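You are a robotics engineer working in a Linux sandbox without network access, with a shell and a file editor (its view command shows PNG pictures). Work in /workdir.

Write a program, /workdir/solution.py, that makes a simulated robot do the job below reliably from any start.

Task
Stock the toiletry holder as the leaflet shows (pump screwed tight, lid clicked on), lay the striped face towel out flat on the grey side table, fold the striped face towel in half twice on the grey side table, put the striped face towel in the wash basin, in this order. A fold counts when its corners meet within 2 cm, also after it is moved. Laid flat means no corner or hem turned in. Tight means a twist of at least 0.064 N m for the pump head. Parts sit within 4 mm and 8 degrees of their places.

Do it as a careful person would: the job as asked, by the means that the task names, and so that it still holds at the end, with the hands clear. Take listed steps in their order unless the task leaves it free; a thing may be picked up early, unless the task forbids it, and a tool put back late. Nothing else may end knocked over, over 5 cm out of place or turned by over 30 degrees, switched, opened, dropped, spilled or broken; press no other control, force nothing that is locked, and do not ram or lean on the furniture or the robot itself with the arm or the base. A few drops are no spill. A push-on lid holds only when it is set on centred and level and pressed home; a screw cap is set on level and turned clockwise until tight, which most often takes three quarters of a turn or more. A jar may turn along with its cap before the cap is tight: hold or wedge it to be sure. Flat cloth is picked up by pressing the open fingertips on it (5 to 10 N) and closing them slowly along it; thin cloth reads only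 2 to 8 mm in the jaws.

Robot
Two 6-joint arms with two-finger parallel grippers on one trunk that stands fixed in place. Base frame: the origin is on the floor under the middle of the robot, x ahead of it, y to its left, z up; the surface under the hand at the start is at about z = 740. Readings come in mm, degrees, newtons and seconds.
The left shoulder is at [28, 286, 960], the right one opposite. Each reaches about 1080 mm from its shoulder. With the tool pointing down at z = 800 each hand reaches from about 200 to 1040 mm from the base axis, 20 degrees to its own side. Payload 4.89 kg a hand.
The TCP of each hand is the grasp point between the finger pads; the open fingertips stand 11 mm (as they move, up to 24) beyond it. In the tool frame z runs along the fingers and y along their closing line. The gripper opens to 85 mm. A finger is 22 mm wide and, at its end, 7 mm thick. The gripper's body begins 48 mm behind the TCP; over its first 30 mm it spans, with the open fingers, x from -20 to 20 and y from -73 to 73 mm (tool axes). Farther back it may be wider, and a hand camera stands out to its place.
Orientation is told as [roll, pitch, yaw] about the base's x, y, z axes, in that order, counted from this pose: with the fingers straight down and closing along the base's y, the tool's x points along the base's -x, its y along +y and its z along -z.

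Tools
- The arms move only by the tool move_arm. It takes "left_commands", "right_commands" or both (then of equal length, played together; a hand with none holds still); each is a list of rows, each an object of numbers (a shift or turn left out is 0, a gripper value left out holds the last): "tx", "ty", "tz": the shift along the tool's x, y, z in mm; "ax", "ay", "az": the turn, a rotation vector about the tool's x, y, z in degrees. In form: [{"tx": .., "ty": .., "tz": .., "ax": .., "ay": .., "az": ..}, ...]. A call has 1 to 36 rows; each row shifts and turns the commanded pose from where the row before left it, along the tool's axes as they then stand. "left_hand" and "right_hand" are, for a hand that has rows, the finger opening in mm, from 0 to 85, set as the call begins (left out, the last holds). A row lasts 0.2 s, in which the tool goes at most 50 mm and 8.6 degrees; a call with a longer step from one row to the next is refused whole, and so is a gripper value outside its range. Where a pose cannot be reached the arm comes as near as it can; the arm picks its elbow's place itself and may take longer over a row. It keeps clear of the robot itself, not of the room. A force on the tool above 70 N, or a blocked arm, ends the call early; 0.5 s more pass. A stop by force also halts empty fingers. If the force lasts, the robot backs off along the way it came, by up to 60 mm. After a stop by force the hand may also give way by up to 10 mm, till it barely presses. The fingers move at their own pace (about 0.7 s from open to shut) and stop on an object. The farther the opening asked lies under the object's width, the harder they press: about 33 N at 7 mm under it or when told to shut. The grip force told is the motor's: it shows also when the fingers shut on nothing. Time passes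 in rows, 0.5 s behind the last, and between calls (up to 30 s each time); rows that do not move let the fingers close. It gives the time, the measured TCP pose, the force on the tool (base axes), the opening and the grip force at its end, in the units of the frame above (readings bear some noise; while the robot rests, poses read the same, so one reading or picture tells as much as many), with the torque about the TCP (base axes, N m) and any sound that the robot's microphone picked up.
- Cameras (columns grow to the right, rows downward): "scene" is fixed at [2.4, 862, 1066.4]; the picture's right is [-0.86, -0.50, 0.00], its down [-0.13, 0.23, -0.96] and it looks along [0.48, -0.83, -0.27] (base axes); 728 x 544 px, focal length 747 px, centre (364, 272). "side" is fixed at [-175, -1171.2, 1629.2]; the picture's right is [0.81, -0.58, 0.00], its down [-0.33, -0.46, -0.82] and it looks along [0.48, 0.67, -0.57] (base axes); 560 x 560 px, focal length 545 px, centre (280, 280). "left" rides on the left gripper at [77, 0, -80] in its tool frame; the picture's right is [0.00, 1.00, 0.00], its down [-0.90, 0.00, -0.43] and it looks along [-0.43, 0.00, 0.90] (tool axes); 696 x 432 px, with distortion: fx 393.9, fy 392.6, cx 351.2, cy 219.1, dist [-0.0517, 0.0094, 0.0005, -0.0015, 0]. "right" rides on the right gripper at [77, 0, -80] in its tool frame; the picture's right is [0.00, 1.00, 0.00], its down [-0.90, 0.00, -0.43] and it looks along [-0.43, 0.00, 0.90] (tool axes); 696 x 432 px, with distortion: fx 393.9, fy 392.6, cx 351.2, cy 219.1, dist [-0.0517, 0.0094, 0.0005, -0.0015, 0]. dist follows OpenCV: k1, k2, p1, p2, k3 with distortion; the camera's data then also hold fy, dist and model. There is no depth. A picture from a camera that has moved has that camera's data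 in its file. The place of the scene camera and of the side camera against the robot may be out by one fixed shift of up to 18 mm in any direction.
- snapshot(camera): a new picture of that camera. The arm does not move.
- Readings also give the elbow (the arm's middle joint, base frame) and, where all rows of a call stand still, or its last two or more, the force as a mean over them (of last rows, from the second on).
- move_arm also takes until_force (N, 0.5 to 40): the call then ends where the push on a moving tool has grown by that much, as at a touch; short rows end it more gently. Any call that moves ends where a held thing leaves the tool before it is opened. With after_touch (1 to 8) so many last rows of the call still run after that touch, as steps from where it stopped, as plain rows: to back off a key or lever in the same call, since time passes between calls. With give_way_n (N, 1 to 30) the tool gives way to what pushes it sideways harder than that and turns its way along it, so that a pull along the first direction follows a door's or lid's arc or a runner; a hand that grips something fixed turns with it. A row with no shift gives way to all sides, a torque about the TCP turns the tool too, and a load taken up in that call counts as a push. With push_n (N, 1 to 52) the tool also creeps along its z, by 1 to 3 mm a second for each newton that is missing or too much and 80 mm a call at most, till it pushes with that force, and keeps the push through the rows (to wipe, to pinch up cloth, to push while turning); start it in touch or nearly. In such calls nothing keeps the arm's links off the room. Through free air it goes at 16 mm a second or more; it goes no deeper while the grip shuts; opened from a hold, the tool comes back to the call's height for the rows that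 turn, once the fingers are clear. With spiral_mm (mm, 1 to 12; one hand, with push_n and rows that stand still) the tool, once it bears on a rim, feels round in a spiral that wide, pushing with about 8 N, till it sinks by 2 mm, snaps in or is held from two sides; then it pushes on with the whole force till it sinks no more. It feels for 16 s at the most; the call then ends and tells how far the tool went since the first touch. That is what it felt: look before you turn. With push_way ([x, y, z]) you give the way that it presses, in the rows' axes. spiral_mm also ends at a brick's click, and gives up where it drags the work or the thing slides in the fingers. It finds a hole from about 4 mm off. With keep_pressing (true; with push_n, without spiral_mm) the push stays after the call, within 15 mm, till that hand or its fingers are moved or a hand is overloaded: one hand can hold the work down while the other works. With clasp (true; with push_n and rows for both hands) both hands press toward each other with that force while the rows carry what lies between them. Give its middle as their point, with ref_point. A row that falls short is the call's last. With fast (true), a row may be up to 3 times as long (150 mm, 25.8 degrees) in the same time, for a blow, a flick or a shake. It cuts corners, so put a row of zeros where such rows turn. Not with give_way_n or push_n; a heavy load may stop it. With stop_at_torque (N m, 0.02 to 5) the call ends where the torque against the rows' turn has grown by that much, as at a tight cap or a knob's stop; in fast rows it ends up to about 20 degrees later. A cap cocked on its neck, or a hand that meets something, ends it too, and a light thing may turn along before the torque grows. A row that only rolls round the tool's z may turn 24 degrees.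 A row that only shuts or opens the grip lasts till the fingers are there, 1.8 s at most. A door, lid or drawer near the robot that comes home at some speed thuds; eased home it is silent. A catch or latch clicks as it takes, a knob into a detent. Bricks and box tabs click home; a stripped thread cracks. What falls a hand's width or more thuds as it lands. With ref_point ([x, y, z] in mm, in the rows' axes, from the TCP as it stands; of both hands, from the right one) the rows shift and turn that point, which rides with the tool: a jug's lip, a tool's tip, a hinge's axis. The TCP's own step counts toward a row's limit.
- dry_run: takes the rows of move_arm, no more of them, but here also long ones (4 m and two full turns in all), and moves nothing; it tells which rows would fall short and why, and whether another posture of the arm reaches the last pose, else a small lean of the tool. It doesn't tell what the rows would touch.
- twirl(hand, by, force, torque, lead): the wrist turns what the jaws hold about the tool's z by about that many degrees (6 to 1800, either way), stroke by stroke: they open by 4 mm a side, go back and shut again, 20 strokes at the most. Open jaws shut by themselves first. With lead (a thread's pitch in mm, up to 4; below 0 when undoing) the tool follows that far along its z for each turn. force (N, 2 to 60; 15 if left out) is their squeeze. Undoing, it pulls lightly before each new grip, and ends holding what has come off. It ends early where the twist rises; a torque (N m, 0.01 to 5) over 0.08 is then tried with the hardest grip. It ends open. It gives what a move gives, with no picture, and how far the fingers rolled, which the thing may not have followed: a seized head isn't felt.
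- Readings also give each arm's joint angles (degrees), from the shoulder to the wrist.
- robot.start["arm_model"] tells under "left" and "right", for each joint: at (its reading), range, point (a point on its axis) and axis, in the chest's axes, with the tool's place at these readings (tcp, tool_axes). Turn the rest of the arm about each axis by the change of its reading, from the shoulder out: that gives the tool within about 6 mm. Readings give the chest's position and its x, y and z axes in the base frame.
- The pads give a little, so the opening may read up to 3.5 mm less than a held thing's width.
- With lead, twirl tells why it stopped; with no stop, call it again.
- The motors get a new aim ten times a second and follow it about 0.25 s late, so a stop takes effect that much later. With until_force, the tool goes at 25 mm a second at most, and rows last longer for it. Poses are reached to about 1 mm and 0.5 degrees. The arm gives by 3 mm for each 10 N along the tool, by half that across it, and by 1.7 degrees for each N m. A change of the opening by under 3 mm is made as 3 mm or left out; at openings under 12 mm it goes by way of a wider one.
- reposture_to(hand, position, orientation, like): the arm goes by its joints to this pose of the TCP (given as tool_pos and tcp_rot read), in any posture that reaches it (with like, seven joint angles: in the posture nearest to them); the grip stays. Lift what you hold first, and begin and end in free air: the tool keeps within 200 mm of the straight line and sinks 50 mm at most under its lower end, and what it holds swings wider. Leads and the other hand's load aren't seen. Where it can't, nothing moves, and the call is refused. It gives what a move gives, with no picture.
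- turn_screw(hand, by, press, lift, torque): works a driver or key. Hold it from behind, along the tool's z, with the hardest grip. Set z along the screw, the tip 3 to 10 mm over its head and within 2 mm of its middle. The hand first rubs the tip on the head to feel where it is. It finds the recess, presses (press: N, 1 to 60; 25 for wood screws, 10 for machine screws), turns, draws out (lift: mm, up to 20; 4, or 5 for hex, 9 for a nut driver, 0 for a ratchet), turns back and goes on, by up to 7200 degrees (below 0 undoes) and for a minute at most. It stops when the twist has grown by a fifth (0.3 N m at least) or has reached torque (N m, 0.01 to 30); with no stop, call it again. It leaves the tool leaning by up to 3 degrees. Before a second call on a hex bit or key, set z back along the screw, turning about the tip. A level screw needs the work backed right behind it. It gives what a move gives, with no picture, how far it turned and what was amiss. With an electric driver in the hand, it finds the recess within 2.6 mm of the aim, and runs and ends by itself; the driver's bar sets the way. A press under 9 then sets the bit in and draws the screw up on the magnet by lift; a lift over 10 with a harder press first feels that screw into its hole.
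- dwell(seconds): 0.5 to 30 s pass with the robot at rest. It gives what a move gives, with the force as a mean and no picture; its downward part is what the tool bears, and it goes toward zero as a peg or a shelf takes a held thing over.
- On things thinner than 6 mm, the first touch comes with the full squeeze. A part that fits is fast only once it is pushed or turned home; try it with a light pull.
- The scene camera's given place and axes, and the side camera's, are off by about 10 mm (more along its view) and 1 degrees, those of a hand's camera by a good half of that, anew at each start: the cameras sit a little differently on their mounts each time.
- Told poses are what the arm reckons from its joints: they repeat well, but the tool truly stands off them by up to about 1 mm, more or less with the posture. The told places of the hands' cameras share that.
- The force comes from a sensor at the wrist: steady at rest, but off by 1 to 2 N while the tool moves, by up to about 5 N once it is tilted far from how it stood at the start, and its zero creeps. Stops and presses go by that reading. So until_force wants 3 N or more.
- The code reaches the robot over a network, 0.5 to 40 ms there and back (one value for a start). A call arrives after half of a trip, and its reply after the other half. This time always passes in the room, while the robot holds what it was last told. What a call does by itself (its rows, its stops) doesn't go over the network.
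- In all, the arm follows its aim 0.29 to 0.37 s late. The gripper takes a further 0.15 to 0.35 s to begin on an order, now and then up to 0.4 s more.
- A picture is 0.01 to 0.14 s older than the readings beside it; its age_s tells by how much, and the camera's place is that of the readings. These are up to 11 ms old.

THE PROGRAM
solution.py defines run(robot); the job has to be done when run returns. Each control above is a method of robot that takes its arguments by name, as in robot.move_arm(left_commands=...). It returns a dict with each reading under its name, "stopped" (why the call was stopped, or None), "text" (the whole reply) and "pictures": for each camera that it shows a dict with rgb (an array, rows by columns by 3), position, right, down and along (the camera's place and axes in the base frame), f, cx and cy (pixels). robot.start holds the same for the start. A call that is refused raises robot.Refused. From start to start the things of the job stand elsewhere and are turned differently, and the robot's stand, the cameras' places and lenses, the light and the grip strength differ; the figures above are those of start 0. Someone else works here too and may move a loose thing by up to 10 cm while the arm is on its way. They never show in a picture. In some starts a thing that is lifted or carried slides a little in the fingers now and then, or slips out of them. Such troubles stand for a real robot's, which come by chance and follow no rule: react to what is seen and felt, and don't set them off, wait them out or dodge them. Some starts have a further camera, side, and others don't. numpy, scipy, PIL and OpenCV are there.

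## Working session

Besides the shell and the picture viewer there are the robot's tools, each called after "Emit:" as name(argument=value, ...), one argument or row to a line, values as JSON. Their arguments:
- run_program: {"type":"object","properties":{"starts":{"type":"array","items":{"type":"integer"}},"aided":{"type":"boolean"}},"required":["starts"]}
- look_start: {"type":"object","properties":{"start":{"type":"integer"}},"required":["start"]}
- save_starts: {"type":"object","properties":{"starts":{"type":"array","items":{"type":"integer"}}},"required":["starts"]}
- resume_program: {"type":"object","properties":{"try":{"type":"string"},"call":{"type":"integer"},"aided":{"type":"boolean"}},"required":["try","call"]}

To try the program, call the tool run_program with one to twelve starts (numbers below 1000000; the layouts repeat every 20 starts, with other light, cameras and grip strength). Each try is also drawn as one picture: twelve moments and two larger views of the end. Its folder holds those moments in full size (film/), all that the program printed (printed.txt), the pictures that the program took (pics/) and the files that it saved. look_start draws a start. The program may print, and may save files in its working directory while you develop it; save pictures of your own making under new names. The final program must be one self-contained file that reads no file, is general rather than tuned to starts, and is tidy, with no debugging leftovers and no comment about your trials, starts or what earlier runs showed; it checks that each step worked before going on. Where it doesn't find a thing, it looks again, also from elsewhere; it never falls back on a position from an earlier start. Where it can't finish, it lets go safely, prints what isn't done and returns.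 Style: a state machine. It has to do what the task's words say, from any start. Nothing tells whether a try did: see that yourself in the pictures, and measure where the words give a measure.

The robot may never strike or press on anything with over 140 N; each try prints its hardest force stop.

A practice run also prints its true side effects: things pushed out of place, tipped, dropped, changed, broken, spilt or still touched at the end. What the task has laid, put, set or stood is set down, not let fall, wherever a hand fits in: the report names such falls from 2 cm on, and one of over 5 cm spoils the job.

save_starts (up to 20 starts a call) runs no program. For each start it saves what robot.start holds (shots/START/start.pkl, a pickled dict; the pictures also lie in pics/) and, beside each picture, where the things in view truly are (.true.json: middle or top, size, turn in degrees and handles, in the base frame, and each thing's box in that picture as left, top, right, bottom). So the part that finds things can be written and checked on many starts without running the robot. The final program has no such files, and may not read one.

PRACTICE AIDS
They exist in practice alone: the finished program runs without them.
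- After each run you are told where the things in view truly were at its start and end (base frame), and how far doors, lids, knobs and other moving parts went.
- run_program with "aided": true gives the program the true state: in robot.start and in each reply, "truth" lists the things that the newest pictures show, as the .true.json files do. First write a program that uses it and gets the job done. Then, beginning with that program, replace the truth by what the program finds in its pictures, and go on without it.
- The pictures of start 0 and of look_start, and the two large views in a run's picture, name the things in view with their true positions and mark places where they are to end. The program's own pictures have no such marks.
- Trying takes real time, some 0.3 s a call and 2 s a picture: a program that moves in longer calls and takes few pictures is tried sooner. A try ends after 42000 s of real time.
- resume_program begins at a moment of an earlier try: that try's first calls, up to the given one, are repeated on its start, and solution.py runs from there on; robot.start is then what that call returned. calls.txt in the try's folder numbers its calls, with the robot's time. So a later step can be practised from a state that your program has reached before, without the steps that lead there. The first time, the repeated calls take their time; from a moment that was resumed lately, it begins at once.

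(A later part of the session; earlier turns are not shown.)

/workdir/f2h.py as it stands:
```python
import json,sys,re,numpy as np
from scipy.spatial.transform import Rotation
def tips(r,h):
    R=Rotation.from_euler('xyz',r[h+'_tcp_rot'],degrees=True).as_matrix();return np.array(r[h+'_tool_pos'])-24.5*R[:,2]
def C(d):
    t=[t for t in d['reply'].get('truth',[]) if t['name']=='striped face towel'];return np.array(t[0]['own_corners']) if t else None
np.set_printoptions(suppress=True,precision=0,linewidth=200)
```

View /workdir/v/m.png

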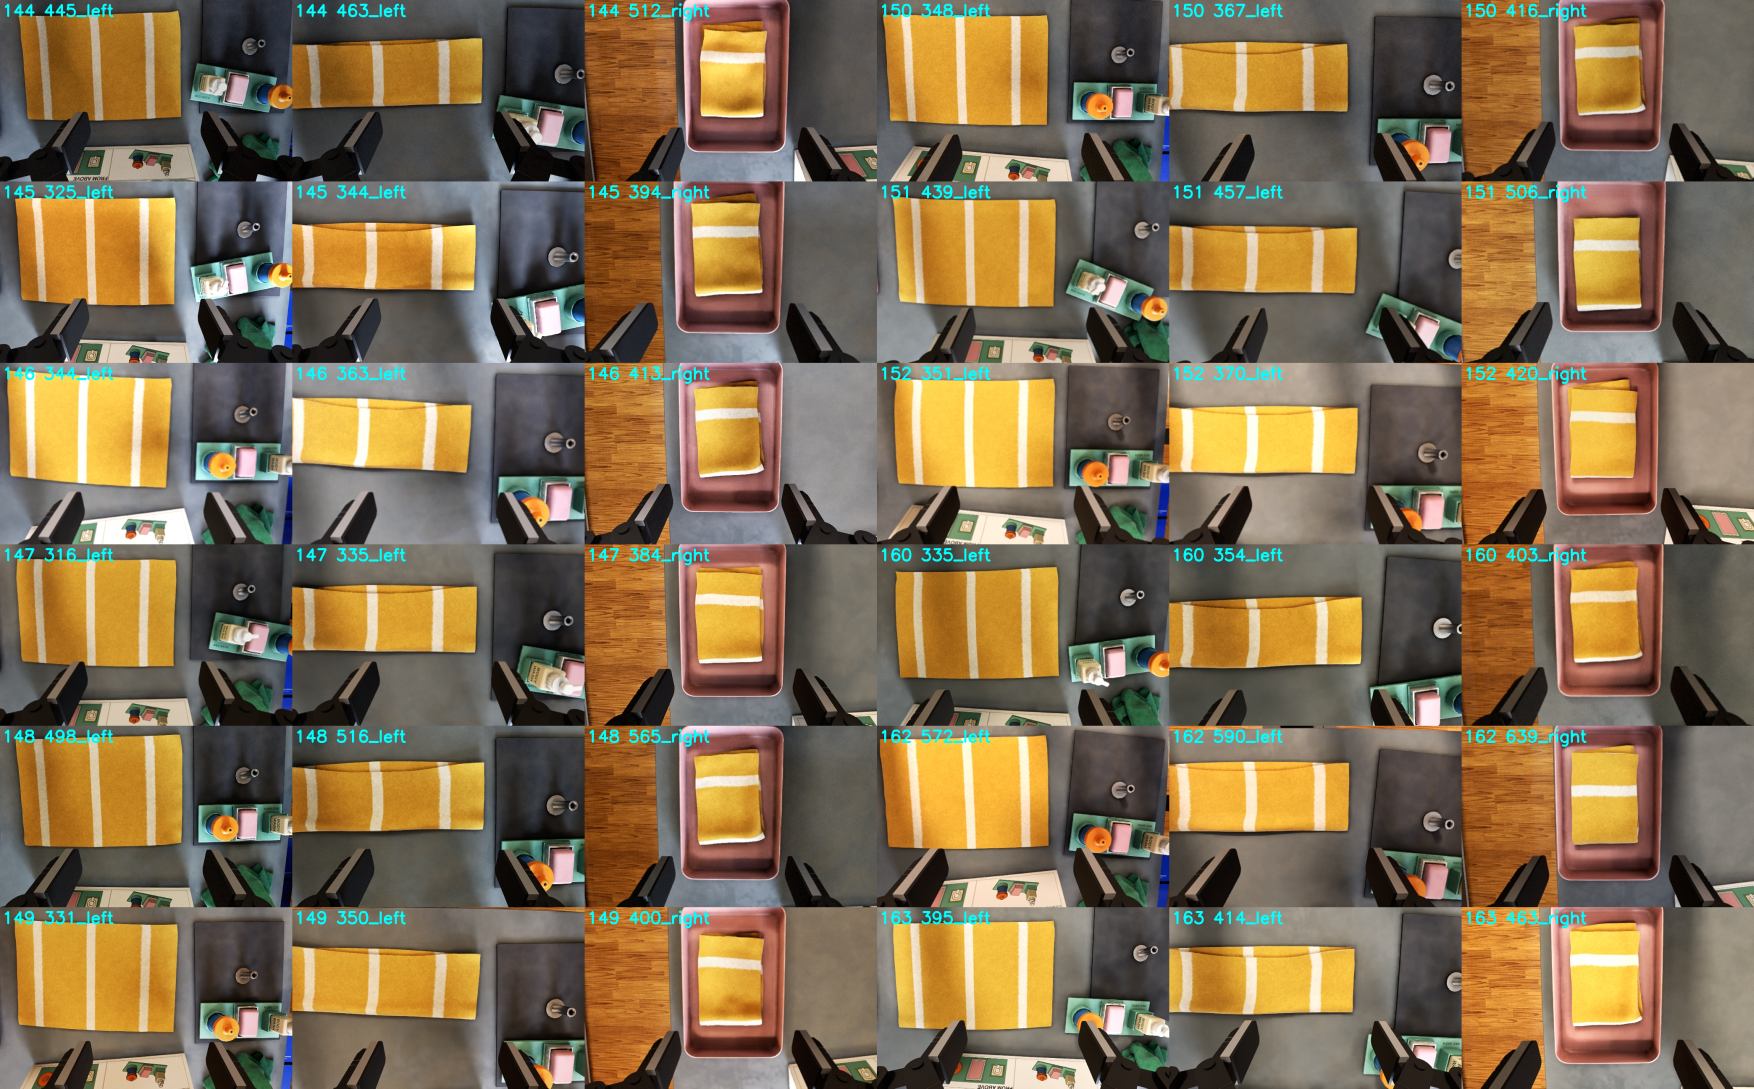

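```bash
cd /workdir; cmp solution.py final_v2.py && echo same; wc -l solution.py; python3 -m py_compile solution.py && echo compiles; grep -nE "open\(|pickle|np\.load|imread|imwrite|truth|\.save\(" solution.py; ls
```

```text
same
2307 solution.py
compiles
__pycache__
ba.json
ba.py
bare.py
build.sh
dev_tail.py
devlib.py
dims.py
dims2.py
dv.py
ed.py
f2.py
f2h.py
final.py
final_v1.py
final_v2.py
lg.py
lib.py
ly.py
mont.py
notes.txt
nts.py
o1.txt
o2.txt
pics
plain.pkl
prog
prog_027
prog_before_033
prog_before_strip
rectv.py
runs
sc.py
shots
solution.py
spread.py
src
start0
sw.py
t1.py
t10.py
t11.py
t12.py
t13.py
t14.py
t15.py
t16.py
t17.py
t18.py
t19.py
t2.py
t20.py
t21.py
t22.py
t23.py
t24.py
t25.py
t26.py
t27.py
t28.py
t29.py
t3.py
t30.py
t31.py
t32.py
t33.py
t34.py
t35.py
t36.py
t37.py
t38.py
t39.py
t4.py
t40.py
t41.py
t42.py
t43.py
t44.py
t45.py
t46.py
t47.py
t48.py
t49.py
t5.py
t50.py
t51.py
t52.py
t53.py
t54.py
t55.py
t56.py
t57.py
t58.py
t59.py
t6.py
t60.py
t61.py
t62.py
t63.py
t64.py
t65.py
t66.py
t67.py
t68.py
t69.py
t7.py
t70.py
t71.py
t72.py
t73.py
t74.py
t75.py
t76.py
t77.py
t78.py
t79.py
t8.py
t80.py
t81.py
t82.py
t83.py
t9.py
t_cal.py
t_dry.py
t_find.py
t_hold.py
t_plan.py
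t_table.py
tc.py
times.py
tl.py
tr.py
truth.py
v
x.py
x023.py
x1.py
xd.py
xr.py
xs.py
xv.py
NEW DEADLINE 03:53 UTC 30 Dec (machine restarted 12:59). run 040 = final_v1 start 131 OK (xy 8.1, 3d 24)
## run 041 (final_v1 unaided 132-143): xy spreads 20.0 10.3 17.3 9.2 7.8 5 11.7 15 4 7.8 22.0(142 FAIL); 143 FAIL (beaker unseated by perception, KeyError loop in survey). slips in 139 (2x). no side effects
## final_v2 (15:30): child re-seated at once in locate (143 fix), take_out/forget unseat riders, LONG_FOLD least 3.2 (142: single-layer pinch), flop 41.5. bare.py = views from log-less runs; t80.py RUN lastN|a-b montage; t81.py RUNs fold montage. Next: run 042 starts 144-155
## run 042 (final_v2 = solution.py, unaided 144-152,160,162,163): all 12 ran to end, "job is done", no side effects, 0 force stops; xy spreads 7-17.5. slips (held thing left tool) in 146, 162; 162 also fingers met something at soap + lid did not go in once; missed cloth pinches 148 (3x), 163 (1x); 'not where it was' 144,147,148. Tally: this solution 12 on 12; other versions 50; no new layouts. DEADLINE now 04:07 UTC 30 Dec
```

```bash
cd /workdir; ls runs | tail -30; ls runs/042_start144; cat spread.py; echo ----; cat t68.py | head -60
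```

```text
039_start125
039_start126
039_start127
039_start129
039_start130
040_start131
041_start132
041_start133
041_start134
041_start135
041_start136
041_start137
041_start138
041_start139
041_start140
041_start141
041_start142
041_start143
042_start144
042_start145
042_start146
042_start147
042_start148
042_start149
042_start150
042_start151
042_start152
042_start160
042_start162
042_start163
calls.txt
film
film.png
pics
printed.txt
solution.py
import sys,re,ast,numpy as np
# paste-free: reads the corners from a text block on stdin
for m in re.finditer(r'(\d+): (\[\[.*\]\])',sys.stdin.read()):
    c=np.array(ast.literal_eval(m.group(2)))
    d=c[:,None]-c
    print(m.group(1),'xy',np.linalg.norm(d[...,:2],axis=-1).max().round(1),'3d',np.linalg.norm(d,axis=-1).max().round(1))
----
import json,re,sys,glob,numpy as np
from f2h import *
np.set_printoptions(suppress=True,precision=0,linewidth=220)
E=[]
for run in sorted(sum((glob.glob(f'runs/{a}_*') for a in sys.argv[1:]),[])):
    N=open(run+'/notes.txt').read().replace('np.float64','');L={d['n']:d for d in map(json.loads,open(run+'/log.jsonl'))}
    S=[(m[1],int(m[2]),m.start()) for m in re.finditer(r'== (\w+) \w+ (\d+)',N)]
    k=[i for i,s in enumerate(S) if s[0]=='fold_short' and S[i+1][0]=='return_basin']
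    if not k: continue
    k=k[0]
    mv=[n for n in range(S[k][1]+1,S[k+1][1]+1) if L[n]['name']=='move_arm']
    h='right' if 'right_commands' in L[mv[-1]]['args'] else 'left'
    c=C(L[mv[-1]]);o=np.argsort(c[:,2])
    if np.ptp(c[:,:2],axis=0).max()>50: continue
    pre=C(L[mv[-6]])[o];pin=C(L[mv[-5]])[o];dn=C(L[mv[-3]])[o];c=c[o]
    t0=tips(L[mv[-6]]['reply'],h);t1=tips(L[mv[-5]]['reply'],h);t2=tips(L[mv[-3]]['reply'],h)
    e=np.r_[(pre[3]-t0)[:2],(pin[3]-t1),(dn[3]-t2),(t2-c[1])[:2],(c[3]-t2)[:2],(c[3]-c[1])[:2],(c[3]-c[0])[:2],L[mv[-5]]['reply'][h+'_grip_width']];E.append(e)
    print(run[5:],h[0],'top-tip: pre',e[:2],'pinched',e[2:5],'down',e[5:8],'| tip-L1',e[8:10],'flop',e[10:12],'top-L1',e[12:14],'top-bot',e[14:16],e[16])
np.set_printoptions(precision=1)
print(np.mean(E,0));print(np.std(E,0))
```

```bash
cd /workdir; wc -l prog/*.py; cat prog/70_towel.py
```

```text
    92 prog/00_head.py
   143 prog/10_shapes.py
   182 prog/20_vision.py
   166 prog/25_parts.py
   145 prog/30_table.py
   131 prog/35_cloth.py
   176 prog/40_robot.py
   174 prog/50_plan.py
   192 prog/55_scene.py
   397 prog/60_stock.py
   521 prog/70_towel.py
    30 prog/80_run.py
  2349 total


# ---------------------------------------------------------------------------------------------
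# The states that deal with the towel
# ---------------------------------------------------------------------------------------------

SIDES = {'left': 1, 'right': -1}
TOWEL_STEPS = ('laid out flat', 'folded once', 'folded twice', 'put in the basin')
MOST_LAYS = 60
LEAFLET_VIEWS = ((-55, 10), (0, 0), (0, 30), (55, 10))  # its print is good for calibrating a camera

# A pinch: the opening of the fingers, how far inside the hem their middle is, how far they lean, how
# hard they press, and the least that the jaws read with as much cloth in them as the pinch needs.
Pinch = collections.namedtuple('Pinch', 'opening inset tilt force least')
CORNER_PINCH, ATHWART_PINCH = Pinch(40, 10, 9, 7, 1), Pinch(40, 14, 0, 7, 1)
STACK_PINCH, MIDDLE_PINCH = Pinch(62, 22, 12, 10, 7.5), Pinch(50, 0, 0, 10, 1)

# A fold: its pinch, the height of its arc, the fingers' height and lean where they let go, how far
# beyond them the hem then lands, and the level of the cloth.
Fold = collections.namedtuple('Fold', 'pinch rise height tilt flop level')
LONG_FOLD = Fold(Pinch(44, 14, 0, 7, 3.2), 95, 16, 0, 33.5, CLOTH_TOP)
SHORT_FOLD = Fold(Pinch(50, 16, 6, 7, 5.5), 145, 28, 20, 41.5, FOLDED_TOP)


def pinch_pose(point, inward, yaw, pinch):
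    """The tool's pose with the outer fingertip on the table beside the hem, and the inner one over the cloth."""
    tip = point + pinch.inset * inward
    tip[2] = TABLE_TOP + (pinch.opening / 2 + 7) * math.sin(math.radians(pinch.tilt))
    return turn(-pinch.tilt * across(inward), tip) @ backed(tool_pose(tip, yaw), finger_reach(pinch.opening))


def tip_pose(point, height, yaw, opening=4.0, lean=np.zeros(3)):
    """The tool's pose with its fingertips at a height over a point of the table."""
    tip = vec(point[0], point[1], TABLE_TOP + height)
    return turn(across(lean), tip) @ backed(tool_pose(tip, yaw), finger_reach(opening))


def arc(start, end, yaw, fold):
    """The poses that carry a pinched hem over the cloth and down."""
    way = (end - start) * (1, 1, 0)
    return [tip_pose(start + part * way, lift * fold.rise + part * fold.height, yaw, lean=fold.tilt * part * unit(way))
            for part, lift in ((0.07, 0.37), (0.25, 0.82), (0.5, 0.93), (0.78, 0.42), (0.93, 0.13), (1, 0))]


def packet_way(place, outward):
    """The poses that draw the folded towel, hanging by its corners, down on a place; the corners point `outward`."""
    way = ((-150, 300), (-150, 250), (-135, 220), (-95, 185), (5, 72), (55, 24), (100, 14))
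    level, yaw = place[2] - TABLE_TOP, heading(outward) - 90
    return [tip_pose(place + run * outward, level + height, yaw, 10) for run, height in way]


def hands_apart(left, right):
    return Bodies([(hand_shape(45), left)]).gaps(carry(right, hand_points(45))).min() >= 20


class Job(Stocking):
    """The whole job: after the stocking come the states for the towel."""

    def __init__(self, robot):
        super().__init__(robot)
        self.spot = self.basin_home = self.basin_away = self.towel = self.failed = None
        self.tried, self.bunched = [], []
        self.lays = self.stows = self.towel_steps = 0

    def move_both(self, ways, **options):
        stopped = self.hands.follow(ways, **options)
        if stopped:
            raise Setback(f'a hand was stopped: {stopped}')

    def towel_view(self, hand):
        """A picture in which the other yellowish things are blanked out."""
        view = self.scene.without_leaflet(self.hands.snapshot(hand))
        for name in ('bottle', 'lid'):
            view.blank(carry(self.scene.poses[name], SHAPES[name].shell(3, 200)))
        return view

    def outline(self, views, height=CLOTH_TOP):
        middle = self.scene.table[:2, 3]
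        return Outline(views, (middle - TABLE_SIZE / 2 + 8, middle + TABLE_SIZE / 2 - 8), height)

    def look_down(self, centre, distance):
        """A picture from each hand that can get over its side of a place."""
        goals = {}
        for hand, side in SIDES.items():
            self.rise(hand, 900)
            poses = (viewpoint(centre + side * 130 * Y, distance, 0, pitch) for pitch in (20, 10, 0))
            goals[hand] = next((pose for pose in poses if self.hands.arms[hand].strain(pose) < 2), PARKED[hand])
        self.fly(**goals)
        return [self.towel_view(hand) for hand in HANDS if goals[hand] is not PARKED[hand]]

    def see_towel(self, centre, distance=430, level=CLOTH_TOP):
        """The towel's outline; if a part of it is not in sight, the hands look from other places too."""
        views = []
        for aside in (-20, -70, 60):
            views += self.look_down(centre + aside * X, distance)
            towel = self.outline(views, level)
            if towel.whole:
                break
            centre, distance = towel.middle if towel.area > 2000 else self.spot - 150 * Y, distance + 40
        if towel.area < 8000:
            raise Setback('the towel was not found')
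        note('  towel', towel.whole, towel.area, towel.corners()[:, :2].round(1).tolist(), round(towel.unevenness(), 1), np.round(towel.size()))
        return towel

    def see_basin(self):
        """The basin's pose; if it is not where it was, the right hand looks from other places too."""
        scene, views = self.scene, []
        self.rise()
        self.fly(left=PARKED['left'])
        self.rise('right')
        places = [(carry(scene.table, (-110, -220, 0)), [(-70, 10), (0, -10), (0, 35), (70, 10)]),
                  (carry(scene.table, (-110, -330, 0)), [(0, 15)]),
                  (carry(scene.table, (60, -330, 0)), [(0, 15)])]
        if 'basin' in scene.poses:
            places.insert(0, (place_of(scene.poses['basin']), [(0, 15), (-50, 10)]))
        for centre, stances in places:
            views += self.look_round(centre, 400, stances, 'right')
            if 'basin' not in scene.poses:
                if len(stances) > 1:
                    continue
                self.hands.calibrate('right', views)
            basin, share = find_basin(views, scene.table)
            note('  basin', basin is not None and (place_of(basin), heading(basin[:3, 0])), share)
            if share > 0.22:
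                scene.poses['basin'] = basin
                return basin
        raise Setback('the basin was not found')

    def slide_basin(self, y):
        """Pushes the basin by its right wall with two fingers, which also set it straight."""
        hands, basin = self.hands, self.scene.poses['basin']
        away = y < basin[1, 3]
        start = carry(basin, (0, -105 + (45 if away else -36), 0))
        end = vec(basin[0, 3], y - 105 + (14 if away else -11), 0)
        ways = [[tip_pose(start, 150, yaw, 85), tip_pose(start, 32, yaw, 85), tip_pose(end, 32, yaw, 85)]
                for yaw in (-90, 90)]
        over, down, pushed = min(ways, key=lambda way: sum(map(hands.arms['right'].strain, way)))
        self.fly(right=over)
        self.move(raised(down, 35), hand='right')
        if hands.go(down, hand='right', step=5, until_force=6):
            raise Setback('the fingers met the rim of the basin')
        hands.go(pushed, hand='right', step=10, until_force=20)
        note('  pushed', hands.readings['stopped'], hands.force('right'))
        self.move(shift((6 if away else -6) * Y) @ hands.pose('right'), raised(hands.pose('right'), 120), hand='right')
        self.scene.poses['basin'] = shift((basin[0, 3], y, TABLE_TOP))

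    def map_towel(self):
        """Chooses the place for the towel, between the board and the basin, and how far the basin must give way."""
        scene, basin = self.scene, self.see_basin()
        self.hands.calibrate('right', self.look_round(place_of(scene.poses['leaflet']), 480, LEAFLET_VIEWS, 'right'))
        near = scene.table[0, 3] - TABLE_SIZE[0] / 2
        x = near + np.clip(scene.poses['leaflet'][0, 3] - near - TOWEL_WIDTH - 68, 25, 105) + TOWEL_WIDTH / 2
        parts = [carry(scene.poses[name], SHAPES[name].shell(0, 50)) for name in SEATS if name in scene.poses]
        rims = np.vstack([carry(scene.board, ring(160, 120, 0, 10)[0]),
                          carry(scene.poses['holder'], ring(110, 48, 0, 10)[0]), *parts])
        left = rims[np.abs(rims[:, 0] - x) < TOWEL_WIDTH / 2 + 50, 1].min() - 30
        wanted = left - TOWEL_LENGTH - 80 - 105
        self.basin_home = basin[1, 3]
        self.basin_away = min(max(wanted, scene.table[1, 3] - TABLE_SIZE[1] / 2 + 35), self.basin_home)
        self.spot = vec(x, left - TOWEL_LENGTH / 2 + np.clip(self.basin_away - wanted - 12, -12, 24) / 2, TABLE_TOP)
        note('  room', self.spot, wanted - basin[1, 3], self.basin_away - basin[1, 3])
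        return 'make_room'

    def make_room(self):
        """Pushes the basin aside until the towel can lie flat."""
        if self.see_basin()[1, 3] < self.basin_away + 10:
            return 'spread'
        self.slide_basin(self.basin_away)
        return 'make_room'

    def return_basin(self):
        """Pushes the basin back until it is in its own place."""
        if self.see_basin()[1, 3] > self.basin_home - 25:
            return 'stow'
        self.slide_basin(self.basin_home)
        return 'return_basin'

    def clearance(self, hand, tool, opening):
        """How far a hand that pinches there stays from the things; negative if it cannot get there."""
        arm = self.hands.arms[hand]
        if max(arm.strain(raised(tool, height)) for height in (0, 130)) == math.inf or arm.solve(tool)[-1] < -110:
            return -1.0
        points = np.vstack([hand_points(width) for width in range(opening, 0, -14)])
        return Bodies(self.scene.things()).gaps(carry(tool, points)).min()

    def pinch(self, tools, marks, pinch, level=CLOTH_TOP):
        """Presses the open fingertips on the cloth and closes them.

        On the way down each hand checks that its mark, a tip of the outline, is still in its place.
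        """
        hands = self.hands
        self.tried += marks.values()
        idle = {hand: PARKED[hand] for hand in HANDS if hand not in tools}
        self.fly(pinch.opening, **idle, **{hand: raised(tool, 130) for hand, tool in tools.items()})
        for hand, mark in marks.items():
            towel = self.outline([self.towel_view(hand)], level)
            offset = min(((tip.place - mark) * (1, 1, 0) for tip in towel.tips()), key=norm, default=100 * X)
            note('  hover', hand, offset[:2].round(1), norm((towel.points - mark)[:, :2]).min().round())
            if norm(offset) < 22:
                tools[hand] = shift(offset) @ tools[hand]
            elif norm((towel.points - mark)[:, :2]).min() > 15 and self.tries_at(mark) < 2:
                raise Setback('the towel is not where it was')
        self.move_both({hand: [raised(tool, 45 if marks else 100)] for hand, tool in tools.items()})
        landing = {hand: [raised(tool, 3)] for hand, tool in tools.items()}
        while landing and hands.follow(landing, step=5, until_force=4):
            del landing[max(landing, key=lambda hand: hands.force(hand)[2])]
        hands.send({hand: [STILL] * 3 for hand in tools}, push_n=pinch.force)
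        note('  pressed', [(hands.force(hand)[2], (place_of(hands.pose(hand)) - place_of(tool)).round(1).tolist()) for hand, tool in tools.items()])
        hands.send({hand: [STILL] for hand in tools}, 0, push_n=pinch.force)
        note('  pinched', [(hands.width(hand), (place_of(hands.pose(hand)) - place_of(tool)).round(1).tolist()) for hand, tool in tools.items()])
        if min(map(hands.width, tools)) < pinch.least or not set(tools) <= set(hands.holders()):
            self.let_go(tools, pinch.opening - 10)
            raise Setback('the fingers did not catch the cloth')

    def let_go(self, names, opening):
        hands = self.hands
        note('  let go', [(hands.width(hand), place_of(hands.pose(hand)).tolist(), hands.force(hand).tolist()) for hand in names])
        hands.send({hand: [STILL] for hand in names}, opening)
        hands.follow({hand: [raised(hands.pose(hand), 70)] for hand in names}, step=14)

    def tries_at(self, point):
        return sum(int(norm((place - point)[:2]) < 20) for place in self.tried)

    def tip_pinch(self, hand, tip):
        """The kind of pinch for a tip of the outline and the tool's pose, or None if there is no room for it.

        The fingers close toward the tip; after two misses they close athwart.
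        """
        side, tries = SIDES[hand], self.tries_at(tip.place) % 3
        pinch = CORNER_PINCH._replace(inset=CORNER_PINCH.inset + 3 * tries)
        ways = [(ATHWART_PINCH, 0, 90)] if tries == 2 else []
        ways += [(pinch, twist, twist) for twist in (0, 15, -15, 30, -30, 45, -45)]
        for half_turn, (pinch, twist, closing) in itertools.product((0, 180), ways):
            inward = carry(turn(twist * Z), tip.inward)
            point = tip.place + 17 * (tip.inward - (tip.inward @ inward) * inward)
            yaw = side * (heading(tip.inward) + closing + 90) % 180
            yaw -= math.copysign(half_turn, yaw - 60)
            tool = pinch_pose(point, inward, side * yaw, pinch)
            if abs(yaw - 60) < 121 and self.clearance(hand, tool, pinch.opening) > 4:
                return pinch, tool
        return None

    def choose_tips(self, towel):
        """The tips that are most likely the ends of a hem, best a long one, or else one tip; and how to pinch them."""
        tips = towel.tips()
        note('  tips', [(*tip.place[:2].round().tolist(), round(heading(tip.inward)), tip.plain) for tip in tips])
        openness = towel.area / (TOWEL_LENGTH * TOWEL_WIDTH)
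        doubt = 100 if (self.lays or self.tried) and openness < 0.9 else 25

        def cost(choice):
            first, second = (list(choice.values())[end] for end in (0, -1))
            line = second.place - first.place
            excess = norm(line) - TOWEL_LENGTH
            facing = max(angle_between(first.inward, line), angle_between(second.inward, -line)) < 22
            opposite = first.plain and second.plain and facing and excess > -90
            doubts = sum(doubt * (not tip.plain) + 20 * self.tries_at(tip.place) for tip in choice.values())
            remoteness = 0.015 * (first.place + second.place)[0]
            return max(2 * excess - 20, -0.5 * excess, 0) + doubts + 120 * opposite + remoteness

        choices = [{hand: tip} for hand in HANDS for tip in tips if SIDES[hand] * (tip.place - self.spot)[1] > -60]
        if self.lays % 4 < 3 or openness > 0.7:
            choices += [{'left': left, 'right': right} for left, right in itertools.permutations(tips, 2)
                        if norm(left.place - right.place) > 140 and left.place[1] > right.place[1]]
< truncated lines 277-278 >
... pinches = {hand: self.tip_pinch(hand, tip) for hand, tip in choice.items()}
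            if all(pinches.values()) and (len(pinches) == 1 or hands_apart(*(tool for _, tool in pinches.values()))):
                return choice, pinches
        return {}, {}

    def spread(self):
        """Looks whether the towel lies flat; if not, takes it up by its corners."""
        self.towel = towel = self.see_towel(self.spot)
        self.towel_steps = int(towel.whole and towel.unevenness() < 10 + np.clip(self.lays - 3, 0, 3))
        if self.towel_steps:
            return 'fold_long'
        if self.lays >= MOST_LAYS:
            return 'stuck'
        tips, pinches = self.choose_tips(towel)
        if not tips or self.in_basin(towel.middle):
            return 'fetch'
        self.bunched = [hand for hand, (pinch, _) in pinches.items() if pinch is ATHWART_PINCH]
        tools = {hand: tool for hand, (_, tool) in pinches.items()}
        note('  chosen', {hand: (*tip.place[:2].round().tolist(), round(heading(tools[hand][:3, 1]) - 90)) for hand, tip in tips.items()}, self.bunched)
        self.pinch(tools, {hand: tip.place for hand, tip in tips.items()}, CORNER_PINCH)
        self.tried = []
        self.lays += 1
        return 'lay' if len(tools) == 2 else 'trail'

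    def lay(self):
        """Lifts the towel by two corners, draws it taut and lays it down toward the robot."""
        hands = self.hands

        def pair_at(x, half, height):
            """Both hands' poses; a hand that pinched athwart stays farther back over the near half."""
            tilt = min(310 - height, 0) / 3.5 * X
            return {hand: tip_pose(self.spot + (x + 80 * (hand in self.bunched and x < 0), side * half, 0),
                                   height, 60 * side, lean=tilt) for hand, side in SIDES.items()}

        def span():
            return place_of(hands.pose('left')) - place_of(hands.pose('right'))

        far, near, widest = TOWEL_WIDTH / 2, -TOWEL_WIDTH / 2, TOWEL_LENGTH / 2
        half = np.clip(norm(span()) / 2 - 12, 110, widest)
        starts, goals = {hand: raised(hands.pose(hand), 100) for hand in HANDS}, pair_at(far + 45, half, 285)
        middle = np.mean([place_of(pose) for pose in (*starts.values(), *goals.values())], 0)
        halfway = {hand: frame((start @ turn(turn_between(start, goals[hand]) / 2))[:3, :3],
                               middle + SIDES[hand] * half * unit(unit(span()) + Y)) for hand, start in starts.items()}
        if hands.follow({hand: [starts[hand], halfway[hand], goals[hand]] for hand in HANDS}, step=35):
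            return 'trail'
        taut = {hand: [pose] for hand, pose in pair_at(far + 45, widest + 3, 285).items()}
        for _ in range(3):
            slack = hands.force('right')[1] - hands.force('left')[1] < 2.5 and norm(span()) < 2 * widest
            if slack and len(hands.holders()) == 2:
                hands.follow(taut, step=3, until_force=3)
                note('  stretched', round(norm(span())), hands.force('left'), hands.force('right'))
        note('  taut', round(norm(span())), hands.force('left'), hands.force('right'), hands.width('left'), hands.width('right'))
        if len(hands.holders()) < 2:
            return 'trail'
        turning = max(near + 50, 400 - self.spot[0])
        way = [(far + 45, 285), (far + 15, 265), (far - 30, 210), (turning + 40, 210), (turning, 310), (far + 45, 300),
               (far + 45, 285), (far + 15, 270), (far - 30, 240)]
        if norm(span()) < 320:  # by a short hem it is too long for the room, and gets a pleat
            way = [(x, height + TOWEL_LENGTH - TOWEL_WIDTH) for x, height in way] + [(far - 110, 295), (far - 40, 225)]
        way += [(near + 60, 50), (near + 25, 19), (near + 5, 7)]
        way = [pair_at(x, norm(span()) / 2 - 3, height) for x, height in way]
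        if hands.follow({hand: [poses[hand] for poses in way] for hand in HANDS}, step=30) and hands.pose()[2, 3] > 820:
            return 'trail'
        self.smooth_corners(way[-1])
        return 'spread'

    def smooth_corners(self, tools):
        """Lets the corners go, strokes them outward with the inner fingers and pats them down."""
        hands = self.hands
        hands.send({hand: [STILL] for hand in HANDS}, 24)
        hands.follow({hand: [raised(tools[hand], -0.5) @ shift(24 * side * Y)] for hand, side in SIDES.items()}, step=9)
        hands.send({hand: [STILL] * 3 for hand in HANDS}, push_n=5)
        self.let_go(HANDS, 24)

    def trail(self):
        """Lets the towel hang from one hand, and draws it out on the table so that its corners show."""
        hands = self.hands
        for hand in hands.holders()[:1]:
            side, other = SIDES[hand], HANDS[hand == 'left']
            hands.grip(60, other)
            self.rise(other, 1050)
            self.fly(**{other: PARKED[other]})
            start, end = self.spot + (70, -side * 130, 0), self.spot + (-100, side * 195, 0)
            way = [(0, 460, 35), (0.1, 410, 30)] * int(hands.pose(hand)[2, 3] < 820) + [(0.9, 45, 0), (1, 7, 0)]
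            way = [tip_pose(start + part * (end - start), height, 60 * side, lean=lean * unit(end - start))
                   for part, height, lean in way]
            note('  trail', [round(hands.arms[hand].strain(pose), 1) for pose in way])
            self.rise(hand, 860)
            self.move(*(pose for pose in way if hands.arms[hand].strain(pose) < math.inf), hand=hand, step=35)
            self.let_go([hand], 24)
        return 'spread'

    def in_basin(self, points, margin=0.0):
        return bool(np.all(np.abs(carry(inverse(self.scene.poses['basin']), points)[..., :2]) < vec(160, 105) + margin))

    def fetch(self):
        """Takes the towel by its middle, from wherever no corner can be pinched, and brings it to its place."""
        self.lays += 1
        hand = 'left' if self.towel.middle[1] > self.spot[1] + 100 else 'right'
        tools = [pinch_pose(self.towel.core, X, yaw, MIDDLE_PINCH) for yaw in (90, -90, 45, -45, 0)]
        tool = max(tools, key=lambda tool: min(self.clearance(hand, raised(tool, 8), MIDDLE_PINCH.opening), 3.5))
        self.pinch({hand: tool}, {}, MIDDLE_PINCH)
        self.rise(hand, 1080)
        self.lay_packet(packet_way(self.spot + (-55, 60, 0), Y), hand)
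        return 'make_room'

    def fold_over(self, ends, fold):
        """Carries each hand's point of the hem over to its mate.

        `ends` gives for each hand: its point and the mate, the corners next to them, and the hand's yaw.
        """
        hands, pinch = self.hands, fold.pinch
        ways = {hand: unit(end - start) for hand, (start, end, *_) in ends.items()}
        tools = {hand: pinch_pose(start, ways[hand], yaw, pinch) for hand, (start, *_, yaw) in ends.items()}
        note('  clear', [round(self.clearance(hand, tool, pinch.opening)) for hand, tool in tools.items()])
        self.pinch(tools, {hand: end[2] for hand, end in ends.items()}, pinch, fold.level)
        starts = {hand: place_of(hands.pose(hand)) for hand in ends}
        goals = {hand: end - (fold.flop + 0.38 * pinch.opening) * ways[hand] for hand, (_, end, *_) in ends.items()}
        self.move_both({hand: arc(starts[hand], goals[hand], ends[hand][-1], fold)[:4] for hand in ends}, step=30)
        for hand, (_, end, _, mate, _) in ends.items():
            points = self.outline([self.towel_view(hand)], fold.level).points - mate
            ahead, aside = points @ ways[hand], points @ unit(end - mate - (end - mate) @ ways[hand] * ways[hand])
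            hem = ahead[(np.abs(ahead) < 45) & (np.abs(aside - max(norm(end - mate), 39)) < 21)]
            note('  mate', hand, mate[:2], len(hem), len(hem) and (np.median(hem) * ways[hand])[:2])
            if len(hem) > 20:
                goals[hand] = end + (np.median(hem) - (end - mate) @ ways[hand] - fold.flop) * ways[hand]
        self.move_both({hand: arc(starts[hand], goals[hand], ends[hand][-1], fold)[4:] for hand in ends}, step=15)
        self.let_go(ends, pinch.opening - 20)

    def fold_long(self):
        """Lays the far hem on the near one, a little to the left, as the second fold draws the inner layer back."""
        near_left, near_right, far_right, far_left = self.towel.corners()
        hem = unit(far_left + near_left - far_right - near_right)
        middle = (near_left + near_right) / 2 + 8 * hem
        half = norm(far_left - far_right) / 2 - 16
        ends = {}
        for hand, far, near in (('left', far_left, near_left), ('right', far_right, near_right)):
            side = SIDES[hand]
            start, end = far - 16 * side * hem, middle + side * half * unit(near_left - near_right)
            ends[hand] = start, end, far, near, heading(hem) - 90 + 90 * side
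        self.fold_over(ends, LONG_FOLD)
        return 'fold_short'

    def fold_short(self):
        """Checks the first fold, and lays the right end on the left one."""
        towel = self.see_towel(self.spot - 68 * X, 350, FOLDED_TOP)
        if not towel.measures(FOLDED_SIZE, 13):
            return 'make_room'
        self.towel_steps = 2
        near_left, near_right, far_right, far_left = towel.corners()
        start, end = near_right + 64 * unit(far_right - near_right), near_left + 66 * unit(far_left - near_left)
        yaw = heading(near_left - near_right) - 90
        poses = [pinch_pose(start, unit(end - start), yaw, SHORT_FOLD.pinch), *arc(start, end, yaw, SHORT_FOLD)]
        hand = min(HANDS, key=lambda hand: max(map(self.hands.arms[hand].strain, poses)) + (hand == 'left'))
        self.fold_over({hand: (start, end, near_right, near_left, yaw)}, SHORT_FOLD)
        return 'return_basin'

    def take_packet(self, towel):
        """Pinches the four corners of the folded towel, so that they stay together, and peels it off the table.

        Says whether the lowest corner came along. After each miss, the pinch is deeper.
        """
        near_left, near_right, _, _ = towel.corners()
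        deeper = 3 * min(self.stows, 3)
        pinch = STACK_PINCH._replace(inset=STACK_PINCH.inset + deeper, opening=STACK_PINCH.opening + 2 * deeper)
        self.stows += 1
        for angle in (42, 49, 56, 63):
            inward = carry(turn(angle * Z), unit(near_right - near_left))
            yaw = heading(inward) + 90
            tool = pinch_pose(near_left - 3 * across(inward), inward, yaw, pinch)
            note('  clear', angle, round(self.clearance('right', tool, pinch.opening)))
            if self.clearance('right', tool, pinch.opening) > 4:
                break
        self.pinch({'right': tool}, {'right': near_left}, pinch, PACKET_TOP)
        report(self, 'pinched')
        start = place_of(self.hands.pose('right'))
        way = [tip_pose(start + run * inward, height, yaw)
               for run, height in ((10, 63), (40, 110), (63, 165), (100, 240), (100, 300))]
        self.move(*way[:2], hand='right', step=30, rest=1)
        bared = near_left + np.arange(0, 22)[:, None, None] * inward + np.arange(-6, 7)[:, None] * across(inward)
        left_behind = map_of([self.towel_view('right')], CLOTH_TOP - PACKET_TOP, yellowness, bared.astype(np.float32))
        note('  bared', np.isnan(left_behind).mean(), np.nansum(left_behind) / left_behind.size)
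        if np.nansum(left_behind) > 0.3 * left_behind.size:
            return False
        self.move(*way[2:], hand='right', step=30)
        report(self, 'hanging')
        return True

    def lay_packet(self, way, hand='right'):
        self.move(*self.hands.arms[hand].sweep(self.hands.pose(hand), way[0], 4), hand=hand, step=30, rest=3)
        self.move(*way[1:], hand=hand, step=22)
        note('  let go', self.hands.width(hand), place_of(self.hands.pose(hand)), self.hands.force(hand))
        report(self, 'down')
        self.hands.grip(40, hand)
        self.move(raised(way[-1], 120), hand=hand, step=12)

    def stow(self):
        """Checks the second fold, and lays the folded towel lengthwise in the basin."""
        towel = self.see_towel(self.spot + (-68, 100, 0), 350, PACKET_TOP)
        if self.in_basin(towel.middle):
            return 'finish'
        if not towel.measures(PACKET_SIZE, (13, 20)):
            return 'make_room'
        self.towel_steps = 3
        if not self.take_packet(towel):
            self.put_down()
            return 'make_room'
        basin = self.scene.poses['basin']
        ways = [packet_way(carry(basin, (ahead, 0, 4)), carry(turn(angle * Z), basin[:3, 0]))
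                for angle in (214, 34) for ahead in (0, 10, 20, 30)]
        note('  ways', [round(max(map(self.hands.arms['right'].strain, way)), 1) for way in ways])
        self.lay_packet(min(ways, key=lambda way: max(1, *map(self.hands.arms['right'].strain, way))))
        return 'finish'

    def finish(self):
        """Checks that the towel lies in the basin, still folded."""
        views = []
        for distance, aside in ((380, -20), (430, -60), (430, 40)):
            centre = place_of(self.scene.poses['basin']) + aside * X
            views += map(self.scene.without_leaflet, self.look_round(centre, distance, [(0, 20)], 'right'))
            self.towel = towel = self.outline(views, PACKET_TOP + 4)
            note('  final', towel.whole, np.round(towel.size()), towel.area, np.abs(carry(inverse(self.scene.poses['basin']), towel.points)[:, :2]).max(0))
            if towel.measures(PACKET_SIZE, (16, 23)) and self.in_basin(towel.points, 10):
                self.towel_steps = 4
                return 'done'
        self.towel_steps = 0
        return 'fetch' if towel.area > 8000 else 'make_room'

    def put_down(self):
        """Lowers whatever the hands hold until it rests, and lets it go."""
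        hands, holders = self.hands, self.hands.holders()
        if holders:
            height = min(hands.pose(hand)[2, 3] for hand in holders) - TABLE_TOP - 35
            hands.follow({hand: [raised(hands.pose(hand), -max(height, 0))] for hand in holders}, step=5, until_force=4)
            self.let_go(holders, max(map(hands.width, holders)) + 22)

    def recover(self):
        """After a setback: frees the hands, and goes on with a state that begins with a look."""
        if hasattr(Stocking, self.failed):
            return self.put_back()
        self.put_down()
        return 'make_room' if self.failed in ('lay', 'trail', 'fetch', 'fold_long') else self.failed

    def restore_basin(self):
        if self.basin_home is not None:
            self.return_basin()

    def park(self):
        for hand in HANDS:
            self.rise(hand)
        self.fly(**PARKED)

    def undone(self):
        scene = self.scene
        return ([f'the {name} is not in its place' for name in SEATS if name not in scene.seated] +
                [f'the {name} is not fastened' for name in SEATS if SEATS[name].travel and name not in scene.fastened] +
                [f'the towel is not {step}' for step in TOWEL_STEPS[self.towel_steps:]])
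```

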